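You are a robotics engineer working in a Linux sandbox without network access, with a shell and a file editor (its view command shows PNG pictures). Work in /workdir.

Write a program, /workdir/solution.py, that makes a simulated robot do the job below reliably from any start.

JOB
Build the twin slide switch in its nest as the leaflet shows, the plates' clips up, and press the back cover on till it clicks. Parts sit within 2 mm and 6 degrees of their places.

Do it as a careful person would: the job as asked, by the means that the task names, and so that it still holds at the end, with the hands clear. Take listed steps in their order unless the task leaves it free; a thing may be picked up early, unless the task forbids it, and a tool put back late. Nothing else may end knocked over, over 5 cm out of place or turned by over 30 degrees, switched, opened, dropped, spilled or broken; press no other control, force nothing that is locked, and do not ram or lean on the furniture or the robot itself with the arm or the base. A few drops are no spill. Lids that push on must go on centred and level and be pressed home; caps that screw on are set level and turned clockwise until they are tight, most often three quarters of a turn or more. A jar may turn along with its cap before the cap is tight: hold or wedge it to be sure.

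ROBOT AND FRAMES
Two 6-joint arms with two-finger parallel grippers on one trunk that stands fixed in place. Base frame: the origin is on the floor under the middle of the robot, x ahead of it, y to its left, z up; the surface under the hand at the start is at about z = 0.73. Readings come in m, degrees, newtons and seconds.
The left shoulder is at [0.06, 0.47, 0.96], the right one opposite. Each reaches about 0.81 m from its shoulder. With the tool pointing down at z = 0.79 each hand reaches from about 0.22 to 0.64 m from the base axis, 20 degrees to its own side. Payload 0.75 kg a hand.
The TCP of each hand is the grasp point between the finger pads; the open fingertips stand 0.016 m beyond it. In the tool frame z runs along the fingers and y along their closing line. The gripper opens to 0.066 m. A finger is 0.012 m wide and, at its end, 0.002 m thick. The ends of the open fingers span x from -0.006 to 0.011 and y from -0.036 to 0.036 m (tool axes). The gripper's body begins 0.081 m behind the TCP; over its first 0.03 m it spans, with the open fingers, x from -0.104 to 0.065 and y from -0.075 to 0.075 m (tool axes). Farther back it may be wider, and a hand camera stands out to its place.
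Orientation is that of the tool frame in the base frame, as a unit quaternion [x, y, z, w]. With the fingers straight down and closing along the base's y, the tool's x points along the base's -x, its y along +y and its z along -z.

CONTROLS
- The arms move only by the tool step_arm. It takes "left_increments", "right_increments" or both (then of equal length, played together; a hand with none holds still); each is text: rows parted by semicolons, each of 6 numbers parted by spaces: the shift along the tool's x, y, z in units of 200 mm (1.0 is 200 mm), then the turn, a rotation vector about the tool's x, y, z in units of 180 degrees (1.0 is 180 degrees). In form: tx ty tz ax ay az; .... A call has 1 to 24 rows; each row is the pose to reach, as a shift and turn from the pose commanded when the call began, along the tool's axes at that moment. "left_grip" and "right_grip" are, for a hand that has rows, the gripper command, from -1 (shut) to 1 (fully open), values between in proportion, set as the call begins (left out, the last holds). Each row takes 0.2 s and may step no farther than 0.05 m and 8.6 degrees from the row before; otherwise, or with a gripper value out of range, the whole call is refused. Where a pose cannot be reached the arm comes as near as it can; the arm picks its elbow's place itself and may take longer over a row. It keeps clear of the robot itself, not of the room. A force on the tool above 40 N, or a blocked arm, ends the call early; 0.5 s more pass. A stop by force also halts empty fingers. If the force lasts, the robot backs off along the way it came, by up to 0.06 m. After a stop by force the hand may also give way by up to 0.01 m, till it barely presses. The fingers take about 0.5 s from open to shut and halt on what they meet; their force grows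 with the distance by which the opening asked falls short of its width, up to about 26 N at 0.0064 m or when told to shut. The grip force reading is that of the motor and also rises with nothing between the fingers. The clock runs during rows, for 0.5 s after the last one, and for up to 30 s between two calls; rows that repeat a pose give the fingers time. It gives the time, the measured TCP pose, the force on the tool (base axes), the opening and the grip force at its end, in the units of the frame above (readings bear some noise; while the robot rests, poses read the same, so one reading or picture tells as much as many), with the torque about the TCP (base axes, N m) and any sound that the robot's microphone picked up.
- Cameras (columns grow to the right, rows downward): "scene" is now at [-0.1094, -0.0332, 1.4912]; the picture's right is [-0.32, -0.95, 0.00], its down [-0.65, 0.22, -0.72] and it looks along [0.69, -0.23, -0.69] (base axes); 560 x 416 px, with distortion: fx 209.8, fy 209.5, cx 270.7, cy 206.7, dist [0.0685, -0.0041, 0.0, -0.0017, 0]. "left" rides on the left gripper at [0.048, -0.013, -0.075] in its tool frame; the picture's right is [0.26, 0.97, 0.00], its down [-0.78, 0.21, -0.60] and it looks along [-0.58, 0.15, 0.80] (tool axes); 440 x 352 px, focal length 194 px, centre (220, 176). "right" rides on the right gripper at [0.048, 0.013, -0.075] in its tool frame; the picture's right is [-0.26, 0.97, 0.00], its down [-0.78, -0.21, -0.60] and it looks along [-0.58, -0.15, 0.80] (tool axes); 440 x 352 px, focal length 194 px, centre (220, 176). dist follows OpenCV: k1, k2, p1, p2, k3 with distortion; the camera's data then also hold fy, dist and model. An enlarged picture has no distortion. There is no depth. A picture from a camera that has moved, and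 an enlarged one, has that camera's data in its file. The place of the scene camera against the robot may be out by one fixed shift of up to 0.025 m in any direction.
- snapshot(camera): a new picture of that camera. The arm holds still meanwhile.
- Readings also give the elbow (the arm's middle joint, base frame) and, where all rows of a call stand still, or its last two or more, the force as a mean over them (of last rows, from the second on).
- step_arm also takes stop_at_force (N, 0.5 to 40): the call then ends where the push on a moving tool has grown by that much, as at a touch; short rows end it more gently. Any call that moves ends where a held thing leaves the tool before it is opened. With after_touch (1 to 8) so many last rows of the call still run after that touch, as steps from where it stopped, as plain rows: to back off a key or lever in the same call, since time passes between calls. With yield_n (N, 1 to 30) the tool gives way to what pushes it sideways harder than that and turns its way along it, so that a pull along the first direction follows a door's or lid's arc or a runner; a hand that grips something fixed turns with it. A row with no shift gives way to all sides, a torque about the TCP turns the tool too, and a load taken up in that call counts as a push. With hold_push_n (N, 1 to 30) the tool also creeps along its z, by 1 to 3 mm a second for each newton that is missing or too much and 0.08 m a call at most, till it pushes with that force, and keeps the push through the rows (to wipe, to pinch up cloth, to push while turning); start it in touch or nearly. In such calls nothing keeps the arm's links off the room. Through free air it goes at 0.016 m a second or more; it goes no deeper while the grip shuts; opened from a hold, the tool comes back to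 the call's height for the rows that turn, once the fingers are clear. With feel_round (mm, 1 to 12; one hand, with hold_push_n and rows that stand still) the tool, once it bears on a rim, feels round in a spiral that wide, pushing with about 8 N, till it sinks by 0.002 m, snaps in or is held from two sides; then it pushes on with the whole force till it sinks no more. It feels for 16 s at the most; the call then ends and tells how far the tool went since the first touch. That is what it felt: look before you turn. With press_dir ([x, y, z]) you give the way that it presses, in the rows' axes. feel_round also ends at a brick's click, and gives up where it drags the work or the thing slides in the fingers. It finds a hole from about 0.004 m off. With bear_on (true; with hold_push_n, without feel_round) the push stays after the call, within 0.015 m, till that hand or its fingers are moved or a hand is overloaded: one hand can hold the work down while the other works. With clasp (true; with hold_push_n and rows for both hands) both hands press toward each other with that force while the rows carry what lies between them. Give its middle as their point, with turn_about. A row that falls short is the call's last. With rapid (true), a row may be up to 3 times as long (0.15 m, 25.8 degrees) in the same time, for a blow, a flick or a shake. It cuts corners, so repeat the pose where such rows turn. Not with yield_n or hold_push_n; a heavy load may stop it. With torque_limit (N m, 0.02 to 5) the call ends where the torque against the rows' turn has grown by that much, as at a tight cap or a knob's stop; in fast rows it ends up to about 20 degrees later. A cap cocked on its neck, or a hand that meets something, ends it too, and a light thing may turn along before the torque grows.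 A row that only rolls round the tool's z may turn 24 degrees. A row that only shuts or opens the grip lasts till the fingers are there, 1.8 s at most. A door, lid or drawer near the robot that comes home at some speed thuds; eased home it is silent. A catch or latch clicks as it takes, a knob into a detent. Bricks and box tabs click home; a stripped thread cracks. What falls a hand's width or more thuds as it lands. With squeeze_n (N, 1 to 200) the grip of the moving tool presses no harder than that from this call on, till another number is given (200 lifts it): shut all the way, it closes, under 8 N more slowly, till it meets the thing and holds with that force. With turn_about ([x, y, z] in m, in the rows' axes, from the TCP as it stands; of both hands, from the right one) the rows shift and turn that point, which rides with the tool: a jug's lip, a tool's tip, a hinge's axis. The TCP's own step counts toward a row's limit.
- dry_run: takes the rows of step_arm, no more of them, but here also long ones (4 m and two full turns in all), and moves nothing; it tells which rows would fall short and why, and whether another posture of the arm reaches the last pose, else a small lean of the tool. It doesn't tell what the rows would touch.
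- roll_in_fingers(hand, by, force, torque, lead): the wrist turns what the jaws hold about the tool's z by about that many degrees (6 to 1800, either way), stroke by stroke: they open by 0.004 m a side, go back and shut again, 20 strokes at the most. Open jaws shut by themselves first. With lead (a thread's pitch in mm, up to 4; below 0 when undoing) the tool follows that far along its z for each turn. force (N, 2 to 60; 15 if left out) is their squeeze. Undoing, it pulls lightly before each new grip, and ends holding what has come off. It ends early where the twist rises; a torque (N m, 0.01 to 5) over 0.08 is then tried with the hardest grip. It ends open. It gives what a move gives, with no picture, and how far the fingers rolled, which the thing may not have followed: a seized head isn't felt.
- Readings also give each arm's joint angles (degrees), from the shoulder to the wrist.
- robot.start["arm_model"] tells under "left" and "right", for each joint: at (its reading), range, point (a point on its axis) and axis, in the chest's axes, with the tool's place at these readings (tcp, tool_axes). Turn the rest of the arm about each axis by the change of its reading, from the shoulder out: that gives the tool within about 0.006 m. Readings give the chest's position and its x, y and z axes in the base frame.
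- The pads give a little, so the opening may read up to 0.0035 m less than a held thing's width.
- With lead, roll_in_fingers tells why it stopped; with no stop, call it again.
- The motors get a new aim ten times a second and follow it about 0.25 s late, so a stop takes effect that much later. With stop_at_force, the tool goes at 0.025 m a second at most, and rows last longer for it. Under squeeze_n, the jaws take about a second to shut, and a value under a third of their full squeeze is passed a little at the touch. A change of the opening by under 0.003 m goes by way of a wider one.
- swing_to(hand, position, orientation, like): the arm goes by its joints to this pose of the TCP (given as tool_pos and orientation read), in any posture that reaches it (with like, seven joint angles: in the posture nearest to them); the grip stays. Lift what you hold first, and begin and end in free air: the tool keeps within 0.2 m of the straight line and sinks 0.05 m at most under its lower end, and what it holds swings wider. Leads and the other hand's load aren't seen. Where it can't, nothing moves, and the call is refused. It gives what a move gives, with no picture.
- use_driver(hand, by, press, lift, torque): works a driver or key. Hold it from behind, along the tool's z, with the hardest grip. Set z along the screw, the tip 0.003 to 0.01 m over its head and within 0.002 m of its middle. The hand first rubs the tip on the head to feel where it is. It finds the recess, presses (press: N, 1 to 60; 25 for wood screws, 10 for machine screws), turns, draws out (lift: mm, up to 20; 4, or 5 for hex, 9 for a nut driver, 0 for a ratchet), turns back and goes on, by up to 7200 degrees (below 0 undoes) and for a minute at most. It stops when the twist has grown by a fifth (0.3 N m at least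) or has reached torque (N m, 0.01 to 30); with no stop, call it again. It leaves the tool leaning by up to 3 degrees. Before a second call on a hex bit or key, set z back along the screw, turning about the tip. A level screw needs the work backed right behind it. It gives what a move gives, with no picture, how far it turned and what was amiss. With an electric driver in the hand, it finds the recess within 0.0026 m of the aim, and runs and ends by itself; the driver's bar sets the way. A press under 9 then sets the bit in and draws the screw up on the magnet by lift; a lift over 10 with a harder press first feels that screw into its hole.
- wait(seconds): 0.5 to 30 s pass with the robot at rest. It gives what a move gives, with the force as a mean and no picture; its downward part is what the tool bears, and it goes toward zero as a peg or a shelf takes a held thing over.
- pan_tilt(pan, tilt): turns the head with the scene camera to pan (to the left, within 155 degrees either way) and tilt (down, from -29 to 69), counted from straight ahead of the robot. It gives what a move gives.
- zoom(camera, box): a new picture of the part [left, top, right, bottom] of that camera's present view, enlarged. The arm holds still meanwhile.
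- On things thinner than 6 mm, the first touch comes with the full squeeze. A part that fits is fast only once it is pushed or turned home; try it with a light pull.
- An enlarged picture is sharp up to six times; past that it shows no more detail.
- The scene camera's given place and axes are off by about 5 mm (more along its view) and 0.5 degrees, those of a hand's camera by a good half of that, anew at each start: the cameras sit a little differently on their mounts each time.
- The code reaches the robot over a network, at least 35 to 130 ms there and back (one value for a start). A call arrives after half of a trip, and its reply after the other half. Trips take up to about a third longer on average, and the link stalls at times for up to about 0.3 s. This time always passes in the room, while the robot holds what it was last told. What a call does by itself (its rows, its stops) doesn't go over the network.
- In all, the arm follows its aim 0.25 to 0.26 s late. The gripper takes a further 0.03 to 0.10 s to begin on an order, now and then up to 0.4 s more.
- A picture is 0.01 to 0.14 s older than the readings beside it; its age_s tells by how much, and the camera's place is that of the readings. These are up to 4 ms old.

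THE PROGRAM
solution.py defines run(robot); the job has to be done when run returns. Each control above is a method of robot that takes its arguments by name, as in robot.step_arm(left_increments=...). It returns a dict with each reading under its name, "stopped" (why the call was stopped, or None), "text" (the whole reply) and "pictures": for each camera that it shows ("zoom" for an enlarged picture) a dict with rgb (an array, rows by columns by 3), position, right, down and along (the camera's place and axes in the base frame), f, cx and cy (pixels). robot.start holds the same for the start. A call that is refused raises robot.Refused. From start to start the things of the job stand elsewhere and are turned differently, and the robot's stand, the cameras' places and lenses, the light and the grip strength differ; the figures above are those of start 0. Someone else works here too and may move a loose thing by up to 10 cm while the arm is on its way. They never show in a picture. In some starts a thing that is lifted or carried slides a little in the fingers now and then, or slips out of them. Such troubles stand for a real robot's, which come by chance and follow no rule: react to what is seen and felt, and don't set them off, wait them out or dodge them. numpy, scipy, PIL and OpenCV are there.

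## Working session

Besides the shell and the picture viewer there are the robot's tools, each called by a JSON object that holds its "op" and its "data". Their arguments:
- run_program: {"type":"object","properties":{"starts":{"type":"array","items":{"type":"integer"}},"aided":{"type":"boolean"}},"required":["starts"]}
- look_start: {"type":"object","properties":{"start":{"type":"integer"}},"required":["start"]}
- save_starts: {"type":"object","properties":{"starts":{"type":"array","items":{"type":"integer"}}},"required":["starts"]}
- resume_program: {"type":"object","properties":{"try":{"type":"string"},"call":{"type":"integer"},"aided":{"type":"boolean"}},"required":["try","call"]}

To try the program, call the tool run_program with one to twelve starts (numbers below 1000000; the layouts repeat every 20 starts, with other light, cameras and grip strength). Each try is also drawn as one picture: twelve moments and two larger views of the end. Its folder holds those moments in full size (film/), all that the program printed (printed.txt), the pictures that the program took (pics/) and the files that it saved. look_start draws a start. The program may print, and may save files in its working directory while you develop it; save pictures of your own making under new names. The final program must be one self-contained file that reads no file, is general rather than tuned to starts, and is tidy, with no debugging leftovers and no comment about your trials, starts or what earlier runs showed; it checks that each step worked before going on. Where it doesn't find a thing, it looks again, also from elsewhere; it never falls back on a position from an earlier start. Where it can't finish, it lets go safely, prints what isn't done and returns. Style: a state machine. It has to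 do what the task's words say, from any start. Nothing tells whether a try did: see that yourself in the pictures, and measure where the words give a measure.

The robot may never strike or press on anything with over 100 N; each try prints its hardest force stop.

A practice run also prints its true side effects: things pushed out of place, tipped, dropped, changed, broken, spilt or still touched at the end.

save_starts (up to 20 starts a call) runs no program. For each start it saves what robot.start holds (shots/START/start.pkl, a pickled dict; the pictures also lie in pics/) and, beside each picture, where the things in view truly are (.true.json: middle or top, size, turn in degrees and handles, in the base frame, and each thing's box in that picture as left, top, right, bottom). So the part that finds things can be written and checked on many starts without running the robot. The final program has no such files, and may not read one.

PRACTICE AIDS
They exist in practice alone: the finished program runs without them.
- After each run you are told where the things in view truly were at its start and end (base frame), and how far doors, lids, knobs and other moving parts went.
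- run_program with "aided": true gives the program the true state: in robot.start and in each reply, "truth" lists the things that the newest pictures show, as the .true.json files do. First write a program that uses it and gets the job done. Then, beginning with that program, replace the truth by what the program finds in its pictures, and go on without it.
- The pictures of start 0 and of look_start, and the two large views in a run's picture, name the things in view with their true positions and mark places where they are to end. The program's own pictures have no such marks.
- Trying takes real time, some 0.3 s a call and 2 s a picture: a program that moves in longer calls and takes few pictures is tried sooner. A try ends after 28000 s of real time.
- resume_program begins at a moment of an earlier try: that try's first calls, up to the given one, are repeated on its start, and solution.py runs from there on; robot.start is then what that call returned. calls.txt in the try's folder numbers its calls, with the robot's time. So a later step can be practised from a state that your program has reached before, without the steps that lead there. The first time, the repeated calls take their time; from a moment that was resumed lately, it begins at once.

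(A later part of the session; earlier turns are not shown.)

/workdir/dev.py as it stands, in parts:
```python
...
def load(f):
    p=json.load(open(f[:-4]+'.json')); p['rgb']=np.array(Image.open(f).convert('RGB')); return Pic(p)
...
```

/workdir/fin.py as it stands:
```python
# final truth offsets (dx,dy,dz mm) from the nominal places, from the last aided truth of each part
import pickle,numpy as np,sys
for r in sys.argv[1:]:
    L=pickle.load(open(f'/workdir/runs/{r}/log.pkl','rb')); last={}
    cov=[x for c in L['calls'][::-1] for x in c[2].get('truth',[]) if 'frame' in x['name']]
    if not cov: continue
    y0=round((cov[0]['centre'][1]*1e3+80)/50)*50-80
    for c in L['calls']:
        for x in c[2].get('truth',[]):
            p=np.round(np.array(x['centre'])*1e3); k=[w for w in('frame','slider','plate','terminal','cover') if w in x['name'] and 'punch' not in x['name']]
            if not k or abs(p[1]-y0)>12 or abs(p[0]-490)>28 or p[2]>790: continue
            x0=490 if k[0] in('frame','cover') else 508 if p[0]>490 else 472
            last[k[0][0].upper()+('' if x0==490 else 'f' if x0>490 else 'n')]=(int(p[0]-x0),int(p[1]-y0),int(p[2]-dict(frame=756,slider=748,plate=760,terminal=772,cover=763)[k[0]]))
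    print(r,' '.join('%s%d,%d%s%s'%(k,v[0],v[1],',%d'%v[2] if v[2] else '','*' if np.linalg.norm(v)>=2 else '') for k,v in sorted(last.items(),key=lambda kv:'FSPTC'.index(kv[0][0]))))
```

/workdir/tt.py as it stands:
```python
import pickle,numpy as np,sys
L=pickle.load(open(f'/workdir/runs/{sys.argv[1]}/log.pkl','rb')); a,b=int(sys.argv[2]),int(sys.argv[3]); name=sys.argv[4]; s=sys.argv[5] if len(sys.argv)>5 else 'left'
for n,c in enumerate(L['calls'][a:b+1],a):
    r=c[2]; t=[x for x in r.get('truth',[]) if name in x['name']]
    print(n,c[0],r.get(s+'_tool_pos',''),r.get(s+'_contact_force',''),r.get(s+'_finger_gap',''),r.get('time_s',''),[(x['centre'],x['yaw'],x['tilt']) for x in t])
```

```bash
cd /workdir && python3 fin.py 032_start15516 032_start20100 032_start22303 032_start24513 032_start25618 032_start26719; cat brief.py notes.py; python3 notes.py 032_start23406 | cut -c1-220 | head -120
```

```text
032_start15516 F1,0 Sf1,1 Sn0,0 Pf1,1 Pn0,0 Tf0,1 Tn1,1 C1,0
032_start20100 F0,-1 Sf0,0 Sn0,0 Pf0,0 Pn1,-1 Tf1,-1 Tn1,0 C0,-1
032_start22303 F0,0 Sf0,1 Sn-1,0 Pf0,1 Pn0,0 Tf0,1 Tn0,0 C0,0
032_start24513 F0,-1 Sf1,-2* Sn1,1 Pf0,-2* Pn1,0 Tf0,-1 Tn1,0 C0,-1
032_start25618 F1,-1 Sf0,-1 Sn1,0 Pf0,0 Pn1,0 Tf0,-1 Tn1,0 C1,-1
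032_start26719 F1,0 Sf0,1 Sn0,0 Pf0,1 Pn0,1 Tf0,0 Tn1,1 C1,0
import pickle,sys,re
L=pickle.load(open(f'/workdir/runs/{sys.argv[1]}/log.pkl','rb'))
a=int(sys.argv[2]) if len(sys.argv)>2 else 0; b=int(sys.argv[3]) if len(sys.argv)>3 else 10**9
o=''
def nums(t): return [float(v) for v in t.split('[')[1].split(']')[0].split()]
for n,t in L['notes']:
    if not a<=n<=b: continue
    t=re.sub(r' +',' ',t).replace('[ ','[').replace(' ]',']')
    if re.match(r'[A-Z_]+ t=',t):
        s=t.split()[0].lower()
        if s in('choose','survey'): o+='\n%d:%s'%(n,s[:2])
        elif s in('align','insert'): o+=' %d%s'%(n,s[0]) if s=='align' else ''
        elif s in('lift','release','centre','carry','inspect','prepare','orient'): pass
        else: o+=' %d%s'%(n,s[:3])
    elif t.startswith(' part'): o+='(%s %s)'%(t.split(' pick')[0][6:].replace('switch ','').replace(' slider','').replace(' block','').replace('back ',''),' '.join(t.split('cost ')[1].split()[:4]).replace(' lean','').replace('left','L').replace('right','R'))
    elif t.startswith(' FELT bench'): o+=' b'+t.split()[-1]
    elif t.startswith(' FELT'): o+=' %s%.1f'%({'round':'~','again':'=','sweep':'~~'}.get(t.split()[1],'F'),nums(t)[2])
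    elif t.startswith(' CENTRE'): o+=' '+t.split()[1][0]+t.split()[2]+'@'+t.split()[4]
    elif t.startswith(' SEATED'): o+=' %d{q%s %s}'%(n,t.split(' q ')[1].split()[0],' '.join('%.1f'%v for v in nums(t)))
    elif t.startswith(' PRESS'): o+=' P%s:%.1f'%(t.split()[1],nums(t)[2])
    elif t.startswith(('TROUBLE',' HEARD',' HIGH')): o+=' %d!%s!'%(n,t.strip().replace('TROUBLE ','')[:38])
    elif t.startswith(' located'): o+='(q'+t.split()[2]+')'
    elif t.startswith(' in hand') and max(map(abs,nums(t)))>2.5: o+=' %d<%s>'%(n,' '.join('%.0f'%v for v in nums(t)))
print(sys.argv[1],o)
import pickle,sys
L=pickle.load(open(f'/workdir/runs/{sys.argv[1]}/log.pkl','rb'))
a=int(sys.argv[2]) if len(sys.argv)>2 else 0; b=int(sys.argv[3]) if len(sys.argv)>3 else 10**9
for n,t in L['notes']:
    if a<=n<=b: print(n,t)
0 PREPARE t=0
6 SURVEY t=4
20   found nes[485  61 739] rac[490 -65 737] hol[490 294 738] bac[ 498 -219  743] fra[ 374 -162  740] ter[358  62 739] ter[ 359 -256  739] red[551 181 742] swi[526 -77 746] swi[534 -52 743]
20 ORIENT t=23
24   fixture nest q 0.12 seen 0.98 far 0.77 [ 9.94 12.57 -1.25] spread [18.99 19.09  7.77  1.8   1.8   3.71]
24   learn left [ -8.22 -11.7    2.88  -1.75   0.86  -1.52] chi 1 sd [6.   6.   0.8  0.9  0.61 3.01]
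24     bias [-0.16 -0.18 -0.18 -1.73 -0.05  0.49] [-2.8  -2.6   0.05]
27   fixture holder q 0.85 seen 1.00 far 0.85 [ 0.02  0.01 -0.08] spread [8.61 8.28 1.21 0.81 0.71 3.44]
27   learn left [-3.76  2.14  0.55  0.01  0.   -1.42] chi 1 sd [6.   6.   0.87 1.25 0.74 3.01]
27     bias [-0.12 -0.21 -0.18 -1.66  0.05  0.79] [-4.55 -2.18  0.13]
33   fixture nest q 0.15 seen 0.99 far 0.68 [4.08 4.   6.63] spread [18.02 17.54  9.51  1.77  1.95  2.08]
33   learn right [-5.28 -6.58 -1.34 -1.79 -1.5   0.11] chi 2 sd [0.75 0.71 0.7  0.68 0.5  0.46]
33     bias [-0.04  0.01  0.1  -2.27  0.16  0.44] [-11.03  -0.01   0.01]
36   fixture rack q 0.69 seen 0.86 far 0.71 [-0.02 -0.01 -0.09] spread [6.28 6.13 1.49 0.78 0.67 3.04]
36   learn right [ 3.07 -2.91  0.5   0.05 -0.31 -1.64] chi 1 sd [6.   6.   0.9  1.62 1.05 3.01]
36     bias [ 0.05 -0.01  0.07 -2.45  0.24  0.68] [-10.53  -0.13   0.03]
36 CHOOSE t=81
36   part frame pick cost 4.2 right lean 0 (on part 0) width 54 open 66 q [ 44.  38.  95.   2.  46. -53.]
36 APPROACH t=81
39   located q 0.78 [ 369.5 -157.2  740.4] yaw 7 tilt 0 options 0.67/0.80 0.78/0.78
39   pick cost 4.3 right lean 0 (on part 0) width 54 open 66 q [ 45.  38.  95.   3.  46. -53.]
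39 GRIP t=88
42     near 0.69 far 0.70 apart 0.21 [ 0.18  0.01 -0.15  0.11  1.55  0.26]
42   low look q 0.69 [1.14 0.15 0.03 0.14 0.04 0.02]
44   lower_to miss [-0.97 -0.89  0.75 -0.17  0.06 -0.1 ] q [ 44.  38.  95.   3.  46. -54.] travel [ 0.25  3.24 -1.2  -0.74 -0.94  0.73]
46   gap 52.699999999999996 of 54.0
46 LIFT t=99
49     near 0.68 far 0.68 apart 0.02 [-0.   -0.01  0.03 -0.17 -0.06 -0.03]
49   in hand q 0.68 moved [ 0.05 -0.08  0.16 -0.51 -0.37 -0.03] gap 52.7
49 CARRY t=103
50 SET_DOWN t=107
52     near 0.67 far 0.69 apart 0.04 [ 0.    0.01 -0.02 -0.35 -0.02 -0.01]
52   in hand q 0.67 moved [-0.03  0.07  0.09 -0.29 -0.15  0.07] gap 52.7
54   lower_to miss [-0.6  -1.4  -0.2  -0.23  0.03  0.21] q [ 60.  52.  67.   1.  62. -30.] travel [ 0.25  2.83 -1.2  -0.75 -0.84  0.6 ]
55   sink miss [-0.31  0.    1.68  0.17 -0.14  0.18]
56   sink miss [ 0.21  1.02  4.59  0.56 -0.2   0.17]
57   sink miss [ 1.63  3.56  7.59  0.95 -0.42  0.33]
57   FELT bench at 1.1
60 CHOOSE t=119
60   part frame pick cost 0.2 left lean 10 (on part 10) width 54 open 66 q [ -58.   48.   77.   -5.   47. -145.]
60 APPROACH t=119
66   located q 0.81 [318.6  -5.4 739.3] yaw 0 tilt 0 options 0.58/0.77 0.79/0.81
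66   pick cost 0.2 left lean 10 (on part 10) width 54 open 66 q [ -59.   48.   77.   -5.   47. -145.]
66 GRIP t=138
69     near 0.70 far 0.69 apart 0.08 [-0.06 -0.03 -0.16  0.35  0.36 -0.07]
69   low look q 0.70 [ 0.76  0.45 -0.08  0.02  0.07  0.02]
71   lower_to miss [-0.02  0.15  0.46 -0.17  0.02 -0.05] q [ -58.   48.   78.   -6.   47. -145.] travel [-0.25  2.89 -1.2   0.84 -0.9  -0.67]
73   gap 52.9 of 54.0
73 LIFT t=148
76     near 0.70 far 0.73 apart 0.16 [ 0.01  0.15  0.21  0.4  -0.49  0.37]
76   in hand q 0.70 moved [-0.02  0.22 -0.27 -0.13  0.1  -0.22] gap 52.9
76 CARRY t=152
79 ALIGN t=165
81     near 0.64 far 0.66 apart 0.11 [ 0.    0.05  0.02 -0.35 -0.72 -0.14]
81   in hand q 0.64 moved [-0.14  0.01 -0.01  0.01 -0.05 -0.06] gap 52.9
81   fixture nest q 0.59 seen 0.32 far 0.59 [-0.01 -0.01 -0.04] spread [4.52 4.32 1.14 0.71 0.56 1.5 ]
81   learn left [ 3.56 -0.01 -0.1   0.06  0.    0.51] chi 1 sd [0.72 0.83 0.78 2.19 1.19 0.47]
81     bias [ 0.07 -0.22 -0.15 -1.62  0.08  0.5 ] [-2.4  -3.89  0.12]
84   swing end [ 0.97 -0.87  4.81 -0.41 -0.45  0.04]
85   lower_to miss [ 1.37 -1.06  4.82 -0.49 -0.44  0.01] q [-46.  55.  56.  10.  62. 129.] travel [ 0.25  2.67 -1.2  -0.77 -0.75  0.6 ]
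87     near 0.67 far 0.70 apart 0.09 [ 0.01  0.02  0.13 -0.4  -0.61 -0.06]
87   in hand q 0.67 moved [ 0.03  0.01  0.02 -0.   -0.03 -0.02] gap 52.9
87   fixture nest q 0.67 seen 0.42 far 0.68 [-0.02 -0.01 -0.03] spread [1.12 1.16 1.04 0.64 0.51 0.58]
87   learn left [ 0.02 -0.69 -0.12  0.16 -0.11  0.01] chi 0 sd [0.71 0.72 0.72 0.98 0.71 0.44]
87     bias [ 0.07 -0.2  -0.18 -1.53  0.12  0.48] [-2.6  -4.57  0.1 ]
87 INSERT t=174
89   lower_to miss [ 2.39 -2.49  8.81 -0.48 -0.7  -0.06] q [-46.  56.  56.  10.  62. 129.] travel [ 0.25  2.67 -1.2  -0.77 -0.79  0.6 ]
90   sink miss [ 3.13 -3.13 11.71 -0.57 -0.95 -0.03]
90   FELT [-3.38 -3.34 11.27 -0.78  0.54 -0.07]
91 ALIGN t=180
93     near 0.67 far 0.70 apart 0.14 [ 0.18  0.01 -0.13 -0.26 -0.65 -0.02]
93   in hand q 0.67 moved [-0.12  0.01 -0.09 -0.02 -0.14 -0.06] gap 52.9
93   fixture nest q 0.54 seen 0.27 far 0.54 [ 0.01 -0.01 -0.17] spread [1.03 1.05 1.01 0.57 0.47 0.51]
93   learn left [-0.03  0.48  0.39  0.04  0.    0.01] chi 0 sd [0.83 1.03 1.25 5.02 3.42 0.57]
93     bias [ 0.08 -0.21 -0.18 -1.49  0.15  0.47] [-2.74 -4.61  0.11]
96   swing end [ 0.17 -0.9   4.77 -0.3  -0.33 -0.07]
97   lower_to miss [ 1.17 -1.39  4.69 -0.41 -0.39 -0.24] q [-46.  55.  56.  10.  62. 129.] travel [ 0.25  2.67 -1.2  -0.77 -0.75  0.6 ]
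99     near 0.68 far 0.68 apart 0.13 [ 0.16  0.02 -0.07 -0.35 -0.56 -0.03]
99   in hand q 0.68 moved [-0.01 -0.   -0.   -0.02  0.01 -0.03] gap 52.9
99   fixture nest q 0.67 seen 0.42 far 0.67 [-0.01 -0.02  0.01] spread [1.01 1.04 1.04 0.56 0.46 0.48]
99   learn left [-0.19 -0.31 -0.16  0.13 -0.05 -0.07] chi 0 sd [0.71 0.72 0.73 1.02 0.72 0.44]
99     bias [ 0.07 -0.2  -0.19 -1.45  0.16  0.48] [-2.85 -4.84  0.1 ]
99 INSERT t=188
101   lower_to miss [ 1.53 -2.01  8.6  -0.24 -0.57  0.12] q [-46.  56.  55.  10.  62. 129.] travel [ 0.25  2.67 -1.2  -0.77 -0.79  0.6 ]
102   sink miss [ 2.79 -3.04 11.62 -0.45 -0.97  0.22]
102   FELT [-3.24 -2.99 11.17 -0.78  0.48  0.15]
103 ALIGN t=195
105     near 0.68 far 0.71 apart 0.21 [ 0.29  0.03 -0.2  -0.16 -0.92  0.08]
105   in hand q 0.68 moved [-0.07  0.03 -0.08 -0.03 -0.13  0.03] gap 52.9
105   fixture nest q 0.54 seen 0.27 far 0.54 [-0.01  0.04 -0.04] spread [1.01 1.02 1.01 0.53 0.44 0.47]
105   learn left [ 0.06  0.6   0.31 -0.01 -0.03  0.06] chi 0 sd [0.78 0.99 1.12 4.1  2.58 0.52]
105     bias [ 0.1  -0.21 -0.19 -1.41  0.19  0.47] [-3.02 -4.95  0.12]
108   swing end [ 0.83 -0.85  4.23  0.12 -0.49  0.11]
109   lower_to miss [ 1.64 -1.36  4.74 -0.08 -0.48  0.01] q [-46.  56.  55.  10.  62. 129.] travel [ 0.25  2.67 -1.2  -0.77 -0.75  0.6 ]
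111     near 0.70 far 0.71 apart 0.23 [ 0.3   0.   -0.05 -0.32 -0.95  0.06]
111   in hand q 0.70 moved [-0.01 -0.    0.   -0.03  0.01  0.01] gap 52.9
111   fixture nest q 0.67 seen 0.42 far 0.67 [-0.   -0.    0.01] spread [1.   1.03 1.04 0.52 0.44 0.46]
111   learn left [-0.14 -0.54 -0.28  0.08 -0.03  0.01] chi 0 sd [0.71 0.72 0.71 0.95 0.69 0.44]
111     bias [ 0.09 -0.19 -0.19 -1.38  0.2   0.45] [-3.11 -5.22  0.08]
111 INSERT t=204
113   lower_to miss [ 1.73 -1.94  8.29 -0.65 -0.83 -0.05] q [-46.  55.  57.  10.  61. 129.] travel [ 0.25  2.67 -1.2  -0.77 -0.79  0.6 ]
114   sink miss [ 3.24 -2.99 10.99 -0.62 -0.87 -0.13]
114   FELT [-3.27 -2.52 10.56 -0.68  0.59 -0.16]
115 ALIGN t=210
117     near 0.67 far 0.71 apart 0.25 [ 0.39  0.01 -0.27 -0.33 -0.79  0.04]
117   in hand q 0.67 moved [-0.07  0.   -0.08 -0.04 -0.04 -0.  ] gap 52.9
117   fixture nest q 0.58 seen 0.33 far 0.58 [-0.02  0.01  0.03] spread [1.   1.02 1.   0.49 0.42 0.45]
117   learn left [ 0.1   0.14  0.36  0.02 -0.01  0.01] chi 0 sd [0.72 0.88 0.76 2.38 1.27 0.49]
117     bias [ 0.09 -0.21 -0.2  -1.36  0.21  0.45] [-3.14 -5.23  0.1 ]
120   swing end [ 0.31 -0.06  3.77 -0.11 -0.18  0.13]
121   lower_to miss [ 1.42 -0.98  3.98 -0.31 -0.23  0.18] q [-46.  56.  56.  10.  62. 129.] travel [ 0.25  2.67 -1.2  -0.77 -0.75  0.6 ]
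123     near 0.66 far 0.69 apart 0.13 [ 0.17  0.   -0.46 -0.31  0.2   0.01]
123   in hand q 0.66 moved [ 0.17 -0.03 -0.01 -0.04  0.   -0.  ] gap 52.9
123   fixture nest q 0.61 seen 0.35 far 0.61 [-0.01 -0.01  0.  ] spread [0.99 1.02 1.   0.49 0.41 0.45]
123   learn left [ 0.12 -0.32 -0.09  0.07 -0.04 -0.02] chi 0 sd [0.71 0.78 0.72 1.29 0.71 0.44]
123     bias [ 0.09 -0.2  -0.21 -1.35  0.21  0.44] [-3.13 -5.31  0.08]
123 INSERT t=219
125   lower_to miss [ 1.27 -1.29  8.13 -0.13 -0.53  0.2 ] q [-46.  56.  55.  10.  62. 129.] travel [ 0.25  2.67 -1.2  -0.77 -0.8   0.6 ]
126   sink miss [ 2.13 -2.43 11.04 -0.39 -0.87  0.21]
126   FELT [-2.56 -3.21 10.59 -0.69  0.33  0.17]
```

```bash
cd /workdir && python3 brief.py 032_start23406; python3 brief.py 032_start21201; ls runs/032_start23406/pics | head -20; cat big.py multi.py
```

```text
032_start23406 
6:su
36:ch(frame 4.2 R 0) 36app(q0.78) 39gri 50set b1.1
60:ch(frame 0.2 L 10) 60app(q0.81) 66gri 79a F11.3 91a F11.2 103a F10.6 115a F10.6 127a F8.8 139a 147<-0 0 -1 -0 9 0> F10.2 152set 154<-0 -0 0 0 6 0> b-1.4
159:ch(frame 0.2 L 10) 159app(q0.76) 163gri 170!the fingers missed the frame! 170rec
174:su
185:ch(green 5.0 L 10) 185app(q0.83) 189gri 201set b-0.3
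208:ch(frame 0.2 L 10) 208app(q0.76) 213gri 220!the fingers missed the frame! 220rec
224:su
235:ch(frame 0.2 L 10) 235app(q0.76) 239gri 246!the fingers missed the frame! 246rec
250:su
262:ch(frame 0.2 L 10) 262app(q0.75) 266gri 273!the fingers missed the frame! 273rec
277:su
289:ch(frame 0.2 L 10) 289app(q0.76) 293gri 300!the fingers missed the frame! 300rec
304:su
316:ch(frame 0.2 L 10) 316giv
032_start21201 
6:su
35:ch(frame 0.0 L 0) 35app(q0.77) 41gri 53a 55<0 -0 6 1 0 -0> F0.2 70{q0.61 0.1 0.2 0.1 -0.0 0.0 0.3}
70:ch(red 16.9 L 26) 70app(q0.89) 73gri 85set b-0.5
94:ch(red 1.3 L 15) 94app(q0.90) 97gri 108a F-4.4 127{q0.83 -0.6 -0.2 -0.0 0.0 -0.0 -0.6}
127:ch
127:su
138:ch(green 0.9 L 20) 138app(q0.92) 142gri 153a F-5.6 172{q0.85 0.8 0.3 0.0 -0.0 -0.0 -0.8}
172:ch(plate 21.9 R 7) 172app(q0.14)
178:su
189:ch(plate 21.9 R 7) 189app(q0.17)
193:su
204:ch(plate 6.2 R 35) 204app(q0.71) 208app(q0.85) 212gri 223set b1.3
233:ch(plate 0.2 L 0) 233app(q0.88) 239gri 250a F2.8 w-1.2@-0.6 o-0.6@-0.7 o0.5@-0.4 o0.1@-0.5 274{q0.80 -0.3 0.2 0.1 -0.0 -0.0 0.3}
274:ch(plate 12.3 L 5) 274app(q0.36)
277:su
288:ch(plate 5.1 R 20) 288app(q0.15)
292:su
303:ch(plate 5.0 R 20) 303app(q0.15)
307:su
318:ch(plate 12.4 L 5) 318app(q0.37)
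322:su
333:ch(plate 6.8 R 0) 333app(q0.16)
337:su
348:ch(plate 5.0 R 20) 348app(q0.12)
352:su
363:ch(plate 12.4 L 5) 363app(q0.37)
367:su
378:ch(plate 6.8 R 0) 378app(q0.24)
382:su
393:ch(plate 5.0 R 20) 393app(q0.13)
397:su
408:ch(plate 12.5 L 5) 408app(q0.35)
412:su
423:ch(plate 6.8 R 0) 423app(q0.15)
427:su
438:ch(plate 5.0 R 20) 438app(q0.14)
442:su
453:ch(plate 12.5 L 5) 453app(q0.37)
457:su
468:ch(plate 6.8 R 0) 468app(q0.27)
472:su
483:ch(plate 5.0 R 20) 483app(q0.13)
487:su
498:ch(plate 12.5 L 5) 498app(q0.37)
502:su
513:ch(plate 6.8 R 0) 513app(q0.29)
517:su
528:ch(plate 5.0 R 20) 528app(q0.16)
532:su
543:ch(plate 12.5 L 5) 543app(q0.37)
547:su
558:ch(plate 6.8 R 0) 558app(q0.24)
562:su 573giv
000_left.json
000_left.png
000_right.json
000_right.png
000_scene.json
000_scene.png
003_zoom.json
003_zoom.png
006_zoom.json
006_zoom.png
014_scene.json
014_scene.png
015_zoom.json
015_zoom.png
016_zoom.json
016_zoom.png
017_zoom.json
017_zoom.png
018_zoom.json
018_zoom.png
# python3 big.py RUN tag [tag..] : large overlay of the last fit of each shape
from d2 import *
run=sys.argv[1]; L=pickle.load(open(f'runs/{run}/log.pkl','rb'))
def sh(n): return Fingers(n[1]) if isinstance(n,tuple) else globals()[n]
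Zs=dict(zip([n for n,c in enumerate(L['calls']) if c[0]=='zoom'],zooms(run)))
ims=[]; W=int(os.environ.get('W',800)); G=float(os.environ.get('G',1.3))
for tag in map(int,sys.argv[2:]):
    pic=load(Zs[tag]); fits={str(r['shape']):r for r in L['fits'] if r['tag']==tag} if not os.environ.get('RAW') else {}
    im=(255*(pic.rgb/255.)**(1/G)).astype(np.uint8); s=W/im.shape[1]; im=cv2.resize(im,None,fx=s,fy=s,interpolation=cv2.INTER_CUBIC); txt=str(tag)
    for k,r in enumerate(fits.values()):
        pic.pose=r['cam']; others=[(sh(n),T) for n,T in r['others']]
        P,E,w,_=edges_in_view(pic,sh(r['shape']),r['pose'],others)
        for p in pic.pixels(apply(r['pose'],P)):
            cv2.circle(im,tuple((((p+.5)*s-.5)*16).astype(int)),12,[(255,0,255),(255,0,0),(0,255,255),(255,255,0)][k%4],-1,cv2.LINE_AA,4)
        txt+=' %s%.2f'%(str(r['shape'])[:2],r['q'])
    cv2.putText(im,txt,(3,14),0,.45,(0,0,0),3); cv2.putText(im,txt,(3,14),0,.45,(255,255,255),1); ims.append(im)
if os.path.exists('/tmp/m.png'): os.remove('/tmp/m.png')
sheet(ims,min(len(ims),int(os.environ.get('C',1700//W))))
# python3 multi.py RUN@tag ... : overlays from several runs (best-quality fit of each shape)
from d2 import *
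def sh(n): return Fingers(n[1]) if isinstance(n,tuple) else globals()[n]
ims=[]; W=int(os.environ.get('W',420)); G=float(os.environ.get('G',1.3))
for a in sys.argv[1:]:
    run,tag=a.split('@'); tag=int(tag); run=run if 'start' in run else run.replace('_','_start'); L=pickle.load(open(f'runs/{run}/log.pkl','rb'))
    Zs=dict(zip([n for n,c in enumerate(L['calls']) if c[0]=='zoom'],zooms(run)))
    pic=load(Zs[tag]); rs=[r for r in L['fits'] if r['tag']==tag]
    fits={str(r['shape']):r for r in (rs if os.environ.get('LAST') else sorted(rs,key=lambda r:r['q']))} if not os.environ.get('RAW') else {}
    im=(255*(pic.rgb/255.)**(1/G)).astype(np.uint8); s=W/im.shape[1]; im=cv2.resize(im,None,fx=s,fy=s,interpolation=cv2.INTER_CUBIC); txt=a[4:]
    for k,r in enumerate(fits.values()):
        pic.pose=r['cam']; others=[(sh(n),T) for n,T in r['others']]
        P,E,w,_=edges_in_view(pic,sh(r['shape']),r['pose'],others)
        for p in pic.pixels(apply(r['pose'],P)):
            cv2.circle(im,tuple((((p+.5)*s-.5)*16).astype(int)),10,[(255,0,255),(255,0,0),(0,255,255),(255,255,0)][k%4],-1,cv2.LINE_AA,4)
        txt+=' %s%.2f'%(str(r['shape'])[:2],r['q'])
    cv2.putText(im,txt,(3,14),0,.45,(0,0,0),3); cv2.putText(im,txt,(3,14),0,.45,(255,255,255),1); ims.append(im)
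if os.path.exists('/tmp/m.png'): os.remove('/tmp/m.png')
sheet(ims,min(len(ims),int(os.environ.get('C',1700//W))))
```

```bash
cd /workdir && export OMP_NUM_THREADS=1 OPENBLAS_NUM_THREADS=1 && python3 notes.py 032_start23406 150 225 | cut -c1-200 | grep -v 'sink\|near\|bias'; RAW=1 W=560 python3 big.py 032_start23406 15 24 87 147 162 166; python3 tt.py 032_start23406 0 200 green | head -30
```

```text
150   FELT [-4.47 -1.53 10.16 -0.47  0.69  0.26]
151 CARRY t=256
152 SET_DOWN t=262
154   in hand q 0.68 moved [-0.3  -0.    0.04  0.36  6.05  0.04] gap 52.9
156   lower_to miss [-1.13  2.93 -3.85  0.68  0.38  0.07] q [-60.  51.  70.  -2.  56.  31.] travel [-0.25  2.84 -1.2   0.8  -0.86 -0.63]
156   FELT bench at -1.4
159 CHOOSE t=271
159   part frame pick cost 0.2 left lean 10 (on part 10) width 54 open 66 q [ -59.   47.   78.   -6.   46. -145.]
159 APPROACH t=271
163   located q 0.76 [323.8  -4.  739.5] yaw -0 tilt 0 options 0.60/0.79 0.76/0.76
163   pick cost 0.3 left lean 10 (on part 10) width 54 open 66 q [ -58.   47.   78.   -6.   47. -144.]
163 GRIP t=280
166   low look q 0.68 [ 0.29 -0.41 -0.34  0.18  0.05  0.  ]
168   lower_to miss [-1.92  4.22 -4.65  0.65  0.75  0.51] q [ -58.   48.   78.   -6.   47. -144.] travel [-0.25  2.89 -1.2   0.83 -0.9  -0.67]
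170   gap 57.9 of 54.0
170 TROUBLE the fingers missed the frame
170 RECOVER t=291
174 SURVEY t=296
185   found nes[486  62 739] rac[487 -62 737] hol[492 293 738] bac[ 498 -219  743] fra[321  -7 740] ter[358  62 739] ter[ 359 -256  739] red[551 181 742] gre[497  52 758] swi[526 -77 746] swi[534 -52 
185 CHOOSE t=306
185   part green slider pick cost 5.0 left lean 10 (on part 30) width 17 open 29 q [-43.  56.  55.   1.  59.   1.]
185 APPROACH t=306
189   fixture nest q 0.78 seen 0.87 far 0.79 [0.01 0.03 0.01] spread [1.06 1.05 1.01 0.45 0.39 0.44]
189   learn left [-1.11  0.6  -0.37 -0.19  0.09 -0.14] chi 2 sd [0.72 0.71 0.68 0.81 0.75 0.46]
189   located q 0.83 [504.1  55.7 745.6] yaw 154 tilt 0 options 0.20/0.27 0.43/0.63 0.27/0.54 0.77/0.83 0.29/0.56 0.70/0.70 0.28/0.47 0.64/0.64 0.19/0.44
189   pick cost 5.7 left lean 10 (on part 10) width 17 open 29 q [-43.  60.  49.   5.  62. -20.]
189 GRIP t=329
192   low look q 0.85 [ 3.29 -0.89 -0.46 -3.28 -7.58  0.46]
194   lower_to miss [-2.01  1.41  0.24  0.44  0.41 -0.2 ] q [-45.  54.  63.  10.  47. -24.] travel [ 0.25  2.68 -1.2  -0.93 -0.82  0.6 ]
196   gap 15.299999999999999 of 16.8
196 LIFT t=342
199   in hand q 0.83 moved [-0.59  0.41 -0.47  0.49  0.02  0.2 ] gap 15.3
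199 CARRY t=346
201 SET_DOWN t=354
203   in hand q 0.79 moved [ 0.05  0.05 -0.15  0.06 -0.52 -0.05] gap 15.3
205   lower_to miss [-3.31  3.23 -3.19  0.51  0.89  0.26] q [-36.  36.  98.  -6.  54. 148.] travel [ 0.25  3.41 -1.2  -0.72 -0.88  0.82]
205   FELT bench at -0.3
208 CHOOSE t=362
208   part frame pick cost 0.2 left lean 10 (on part 10) width 54 open 66 q [ -59.   47.   78.   -6.   47. -143.]
208 APPROACH t=362
213   located q 0.76 [321.2  -3.2 739.6] yaw 0 tilt 0 options 0.54/0.79 0.76/0.76
213   pick cost 0.3 left lean 10 (on part 10) width 54 open 66 q [ -58.   47.   79.   -6.   46. -144.]
213 GRIP t=376
216   low look q 0.68 [ 0.5  -0.3  -0.68  0.18  0.03 -0.11]
218   lower_to miss [-2.01  3.9  -4.62  0.77  0.58  0.28] q [ -58.   47.   79.   -6.   47. -144.] travel [-0.25  2.9  -1.2   0.84 -0.9  -0.67]
220   gap 57.5 of 54.0
220 TROUBLE the fingers missed the frame
220 RECOVER t=386
224 SURVEY t=391
0 start [0.3359, 0.1131, 1.0446] [-0.9, 0.5, -0.9] 0.0657 0.0 [([0.486, 0.077, 0.745], -30.0, 0)]
1 swing_to [0.3355, 0.1135, 1.0447] [-5.8, 9.2, -7.6] 0.0657 0.8 [([0.486, 0.077, 0.745], -30.0, 0)]
2 wait [0.3356, 0.1134, 1.045] [-5.8, 7.4, -6.5] 0.0657 2.0 [([0.486, 0.077, 0.745], -30.0, 0)]
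3 zoom     [([0.486, 0.077, 0.745], -30.0, 0)]
4 swing_to [0.3357, 0.1134, 1.0456] [-5.5, 7.1, -5.6] 0.0657 3.2 [([0.486, 0.077, 0.745], -30.0, 0)]
5 wait [0.3358, 0.1133, 1.0458] [-3.7, 6.7, -4.7] 0.0657 4.3 [([0.486, 0.077, 0.745], -30.0, 0)]
6 zoom     [([0.486, 0.077, 0.745], -30.0, 0)]
7 step_arm [0.2971, 0.498, 1.0373] [10.7, 1.4, 6.0] 0.0657 10.4 [([0.486, 0.077, 0.745], -30.0, 0)]
8 step_arm [0.2219, 0.5501, 1.0005] [4.1, 4.6, 2.0] 0.0657 13.3 [([0.486, 0.077, 0.745], -30.0, 0)]
9 step_arm [0.2214, 0.5498, 1.0] [3.0, 4.6, 2.3] 0.0657 18.8 [([0.486, 0.077, 0.745], -30.0, 0)]
10 step_arm [0.2214, 0.5498, 0.9997] [2.7, 2.4, 0.6] 0.0657 21.4 [([0.486, 0.077, 0.745], -30.0, 0)]
11 pan_tilt [0.2214, 0.5498, 0.9997] [2.3, 2.4, 0.1] 0.0657 22.6 [([0.486, 0.077, 0.745], -30.0, 0)]
12 snapshot     [([0.486, 0.077, 0.745], -30.0, 0)]
13 zoom     [([0.486, 0.077, 0.745], -30.0, 0)]
14 zoom     [([0.486, 0.077, 0.745], -30.0, 0)]
15 zoom     [([0.486, 0.077, 0.745], -30.0, 0)]
16 zoom     [([0.486, 0.077, 0.745], -30.0, 0)]
17 zoom     [([0.486, 0.077, 0.745], -30.0, 0)]
18 zoom     [([0.486, 0.077, 0.745], -30.0, 0)]
19 zoom     [([0.486, 0.077, 0.745], -30.0, 0)]
20 zoom     [([0.486, 0.077, 0.745], -30.0, 0)]
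21 step_arm [0.4973, 0.2345, 0.9102] [-14.1, 7.6, -2.3] 0.0657 49.1 [([0.486, 0.077, 0.745], -30.0, 0)]
22 step_arm [0.4692, 0.0747, 0.8238] [3.8, -3.5, -0.8] 0.0657 51.7 [([0.486, 0.077, 0.745], -30.0, 0)]
23 wait [0.4697, 0.0745, 0.824] [-5.4, 4.6, -2.4] 0.0657 52.8 [([0.486, 0.077, 0.745], -30.0, 0)]
24 zoom     [([0.486, 0.077, 0.745], -30.0, 0)]
25 step_arm [0.4865, 0.3019, 0.8236] [1.1, -1.2, -1.5] 0.0657 57.4 [([0.486, 0.077, 0.745], -30.0, 0)]
26 wait [0.4865, 0.3019, 0.8237] [1.4, -0.1, -1.1] 0.0657 58.5 [([0.486, 0.077, 0.745], -30.0, 0)]
27 zoom     [([0.486, 0.077, 0.745], -30.0, 0)]
28 step_arm [0.2409, 0.5552, 0.9999] [9.1, 3.1, 2.1] 0.0657 64.6 [([0.486, 0.077, 0.745], -30.0, 0)]
29 step_arm [0.2228, 0.558, 0.9986] [0.0, 0.2, -1.5] 0.0657 66.2 [([0.486, 0.077, 0.745], -30.0, 0)]Traceback (most recent call last):
  File "/workdir/big.py", line 8, in <module>
    pic=load(Zs[tag]); fits={str(r['shape']):r for r in L['fits'] if r['tag']==tag} if not os.environ.get('RAW') else {}
             ~~^^^^^
KeyError: 162
Traceback (most recent call last):
  File "/workdir/tt.py", line 5, in <module>
    print(n,c[0],r.get(s+'_tool_pos',''),r.get(s+'_contact_force',''),r.get(s+'_finger_gap',''),r.get('time_s',''),[(x['centre'],x['yaw'],x['tilt']) for x in t])
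    ~~~~~^^^^^^^^^^^^^^^^^^^^^^^^^^^^^^^^^^^^^^^^^^^^^^^^^^^^^^^^^^^^^^^^^^^^^^^^^^^^^^^^^^^^^^^^^^^^^^^^^^^^^^^^^^^^^^^^^^^^^^^^^^^^^^^^^^^^^^^^^^^^^^^^^^^^^^^^
BrokenPipeError: [Errno 32] Broken pipe
```

View /tmp/m.png

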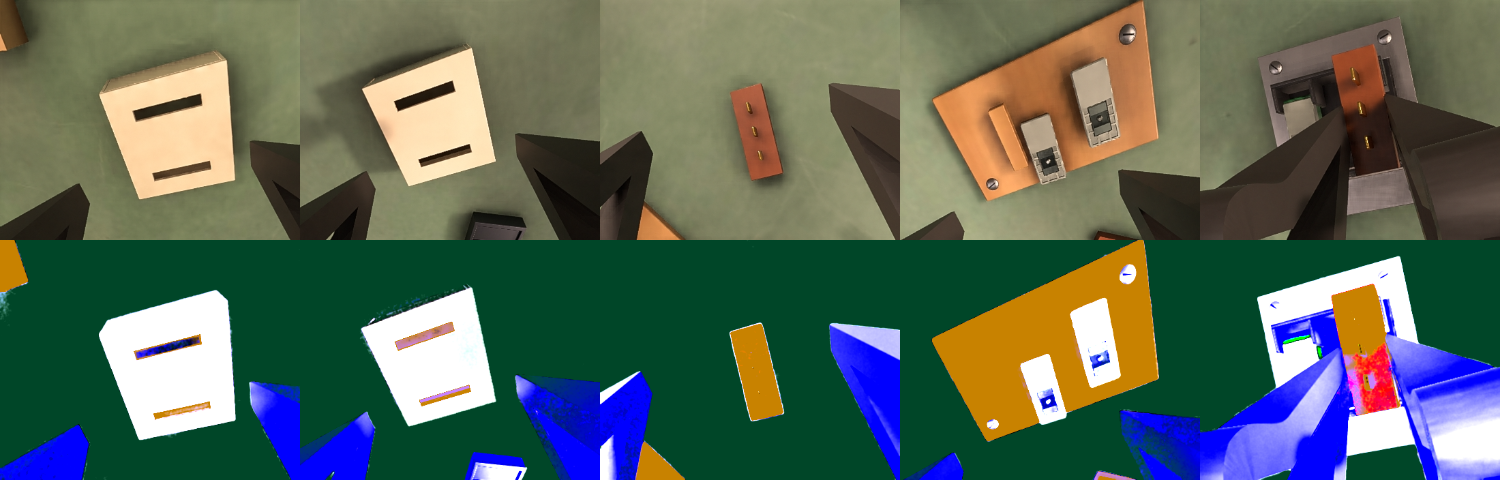

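```bash
cd /workdir && export OMP_NUM_THREADS=1 OPENBLAS_NUM_THREADS=1 && python3 - <<'E'
import pickle
for r in ('032_start23406','032_start21201'):
    L=pickle.load(open(f'runs/{r}/log.pkl','rb'))
    print(r,[n for n,c in enumerate(L['calls']) if c[0]=='zoom' and n<300])
    for f in L['fits']:
        if f['tag']<21 and f['shape'] in('SLIDER','PLATE'): print('  ',f['tag'],f['shape'],'%.2f'%f['q'],(f['start'][:3,3]*1000).round(),(f['pose'][:3,3]*1000).round())
E
python3 notes.py 032_start21201 | grep 'found\|located' | cut -c1-250 | head -24
```

```text
032_start23406 [3, 6, 13, 14, 15, 16, 17, 18, 19, 20, 24, 27, 33, 36, 39, 42, 49, 52, 66, 69, 76, 81, 87, 93, 99, 105, 111, 117, 123, 129, 135, 141, 147, 154, 163, 166, 179, 180, 181, 182, 183, 184, 185, 189, 192, 199, 203, 213, 216, 229, 230, 231, 232, 233, 234, 235, 239, 242, 255, 256, 257, 258, 259, 260, 261, 262, 266, 269, 282, 283, 284, 285, 286, 287, 288, 289, 293, 296]
   16 SLIDER 0.90 [550. 182. 730.] [552. 181. 729.]
   15 PLATE 0.29 [444. -88. 736.] [443. -78. 736.]
   15 PLATE 0.42 [532. -44. 736.] [532. -52. 742.]
   14 PLATE 0.18 [ 474. -386.  730.] [ 465. -388.  730.]
   14 PLATE 0.17 [ 458. -338.  730.] [ 469. -339.  729.]
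   14 PLATE 0.17 [ 478. -340.  730.] [ 469. -339.  730.]
   14 PLATE 0.25 [ 528. -476.  730.] [ 519. -484.  735.]
   14 PLATE 0.26 [ 592. -476.  730.] [ 596. -487.  736.]
   15 PLATE 0.50 [534. -86. 736.] [533. -78. 735.]
   15 PLATE 0.46 [532. -42. 736.] [532. -52. 742.]
   15 PLATE 0.29 [444. -88. 736.] [443. -78. 736.]
   14 PLATE 0.18 [ 474. -386.  730.] [ 465. -388.  730.]
   14 PLATE 0.17 [ 458. -338.  730.] [ 469. -339.  729.]
   14 PLATE 0.17 [ 478. -340.  730.] [ 469. -339.  730.]
   14 PLATE 0.25 [ 528. -476.  730.] [ 519. -484.  735.]
   14 PLATE 0.26 [ 592. -476.  730.] [ 596. -487.  736.]
   15 PLATE 0.41 [484. -42. 736.] [480. -52. 741.]
032_start21201 [3, 6, 13, 14, 15, 16, 17, 18, 19, 23, 26, 32, 35, 41, 44, 51, 55, 61, 70, 73, 76, 83, 87, 97, 100, 107, 110, 116, 127, 132, 133, 134, 135, 136, 137, 138, 142, 145, 152, 155, 161, 172, 178, 183, 184, 185, 186, 187, 188, 189, 193, 198, 199, 200, 201, 202, 203, 204, 208, 212, 215, 222, 225, 239, 242, 249, 252, 258, 268, 274, 277, 282, 283, 284, 285, 286, 287, 288, 292, 297, 298, 299]
   14 SLIDER 0.79 [564.  64. 730.] [557.  70. 733.]
   17 PLATE 0.15 [ 678. -226.  730.] [ 673. -229.  730.]
   16 PLATE 0.13 [ 480. -276.  730.] [ 473. -276.  730.]
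   16 PLATE 0.13 [ 476. -322.  730.] [ 473. -323.  726.]
   14 PLATE 0.46 [448.  20. 736.] [438.  10. 741.]
   17 PLATE 0.51 [448. -26. 736.] [438. -15. 741.]
   16 PLATE 0.24 [ 532. -532.  730.] [ 546. -537.  730.]
   16 PLATE 0.24 [ 532. -410.  730.] [ 524. -418.  736.]
   17 PLATE 0.38 [606. -38. 730.] [596. -31. 735.]
   17 PLATE 0.15 [ 678. -226.  730.] [ 673. -229.  730.]
   14 PLATE 0.48 [448.  20. 736.] [438.  10. 741.]
   16 PLATE 0.13 [ 480. -276.  730.] [ 473. -276.  730.]
   16 PLATE 0.13 [ 476. -322.  730.] [ 473. -323.  726.]
   16 PLATE 0.24 [ 532. -532.  730.] [ 546. -537.  730.]
   16 PLATE 0.24 [ 532. -410.  730.] [ 524. -418.  736.]
   17 PLATE 0.38 [606. -38. 730.] [596. -31. 735.]
   16 PLATE 0.28 [ 596. -410.  730.] [ 601. -420.  736.]
19   found nes[490 124 739] rac[494  -2 737] hol[494 356 738] bac[ 527 -146  743] fra[345 134 740] ter[401  54 739] ter[ 407 -138  739] red[563  66 742] swi[439 -15 743] swi[439  10 743]
41   located q 0.77 [345.2 135.4 740.3] yaw 152 tilt 0 options 0.70/0.77 0.77/0.77
73   located q 0.89 [563.4  66.3 741.9] yaw -34 tilt 39 options 0.82/0.89 0.48/0.48 0.82/0.89
97   located q 0.90 [329.   -2.6 740.8] yaw -150 tilt 41 options 0.74/0.90 0.65/0.65 0.74/0.89
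138   found nes[490 124 740] rac[495   0 737] hol[494 355 738] fra[489 124 756] red[507 126 748] bac[ 527 -146  743] ter[400  54 739] ter[ 407 -138  739] gre[553 128 742] swi[439 -15 743] swi[439  10 743]
142   located q 0.92 [551.5 129.1 742. ] yaw 119 tilt 0 options 0.85/0.92 0.92/0.92 0.52/0.59
178   located q 0.14 [450.9 -15.5 743.2] yaw 90 tilt 40 options 0.07/0.14 0.00/0.20 -0.09/0.18 -0.03/0.17 -0.06/0.18 -0.05/0.15 -0.12/0.15
189   found nes[490 125 739] rac[495   0 737] hol[494 355 738] fra[489 125 756] red[507 126 748] gre[471 125 748] bac[ 527 -146  743] ter[400  54 739] ter[ 407 -138  739] swi[439  10 743] swi[439 -15 743]
193   located q 0.17 [450.  -15.5 738.4] yaw -90 tilt 0 options 0.07/0.14 0.01/0.21 -0.09/0.18 0.17/0.17 0.06/0.15 -0.01/0.19 -0.05/0.22
204   found nes[490 125 739] rac[495   0 737] hol[494 355 738] fra[489 125 756] red[507 126 748] gre[471 125 748] bac[ 527 -146  743] ter[400  54 739] ter[ 407 -138  739] swi[439  10 743] swi[530 -15 746]
208   located q 0.71 [510.3  -4.4 750.7] yaw -88 tilt 43 options 0.32/0.39 -0.20/0.00 0.00/0.27 0.36/0.56 0.33/0.60 0.39/0.39 0.44/0.71
212   located q 0.85 [509.5  -4.8 743.1] yaw -88 tilt 40 options 0.42/0.69 -0.20/0.00 0.35/0.62 0.52/0.72 0.78/0.85 0.59/0.59 0.61/0.68
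239   located q 0.88 [332.    1.4 732.1] yaw -180 tilt 0 options 0.82/0.89 0.88/0.88 0.65/0.72
277   located q 0.36 [466.9  -1.1 751.1] yaw -85 tilt 39 options -0.13/0.14 -0.09/0.11 -0.05/0.22 0.27/0.27 -0.01/0.26 0.23/0.23 0.29/0.36
288   found nes[490 124 739] rac[496   0 737] hol[494 355 738] fra[489 124 756] red[507 126 748] gre[471 124 748] swi[507 125 760] bac[ 527 -146  743] ter[400  54 739] ter[ 407 -138  739] swi[520 -25 746]
292   located q 0.15 [519.5 -23.  746.4] yaw -177 tilt 0 options 0.09/0.16 -0.20/0.00 -0.04/0.23 0.09/0.19 0.00/0.17 0.15/0.15 0.07/0.16
303   found nes[490 124 739] rac[495   0 737] hol[494 355 738] fra[489 124 756] red[507 126 748] gre[471 124 748] swi[507 125 760] bac[ 527 -146  743] ter[401  54 739] ter[ 407 -138  739] swi[520 -25 746]
307   located q 0.15 [520.8 -22.9 746.4] yaw -177 tilt 0 options 0.08/0.15 -0.20/0.00 -0.06/0.21 0.08/0.18 -0.01/0.18 0.15/0.15 0.08/0.15
318   found nes[490 124 739] rac[495   0 737] hol[494 355 738] fra[489 124 756] red[507 126 748] gre[471 124 748] swi[507 125 760] bac[ 527 -146  743] ter[400  54 739] ter[ 407 -138  739] swi[439  10 743]
322   located q 0.37 [466.3  -1.1 751.3] yaw -85 tilt 39 options -0.03/0.24 -0.08/0.12 -0.05/0.22 -0.03/0.17 0.00/0.27 0.24/0.24 0.30/0.37
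333   found nes[490 124 739] rac[496   0 737] hol[494 355 738] fra[489 124 756] red[507 126 748] gre[471 124 748] swi[507 125 760] bac[ 527 -146  743] ter[400  54 739] ter[ 407 -138  739] swi[439 -15 743]
337   located q 0.16 [451.2 -15.1 738.4] yaw 95 tilt 0 options 0.10/0.17 -0.09/0.11 -0.07/0.20 0.16/0.16 0.01/0.18 -0.05/0.15 -0.11/0.16
348   found nes[490 124 739] rac[496   0 737] hol[494 355 738] fra[489 124 756] red[507 126 748] gre[471 124 748] swi[507 125 760] bac[ 527 -146  743] ter[401  54 739] ter[ 407 -138  739] swi[520 -25 746]
352   located q 0.12 [516.8  -2.2 746.4] yaw 89 tilt 0 options 0.02/0.09 -0.20/0.00 -0.06/0.21 0.10/0.17 -0.07/0.20 0.12/0.12 0.09/0.16
```

```bash
cd /workdir && export OMP_NUM_THREADS=1 OPENBLAS_NUM_THREADS=1 && RAW=1 W=560 python3 multi.py 032_23406@15 032_23406@24 032_23406@87 032_21201@14 032_21201@35 032_21201@277
```

```text
(no output)
```

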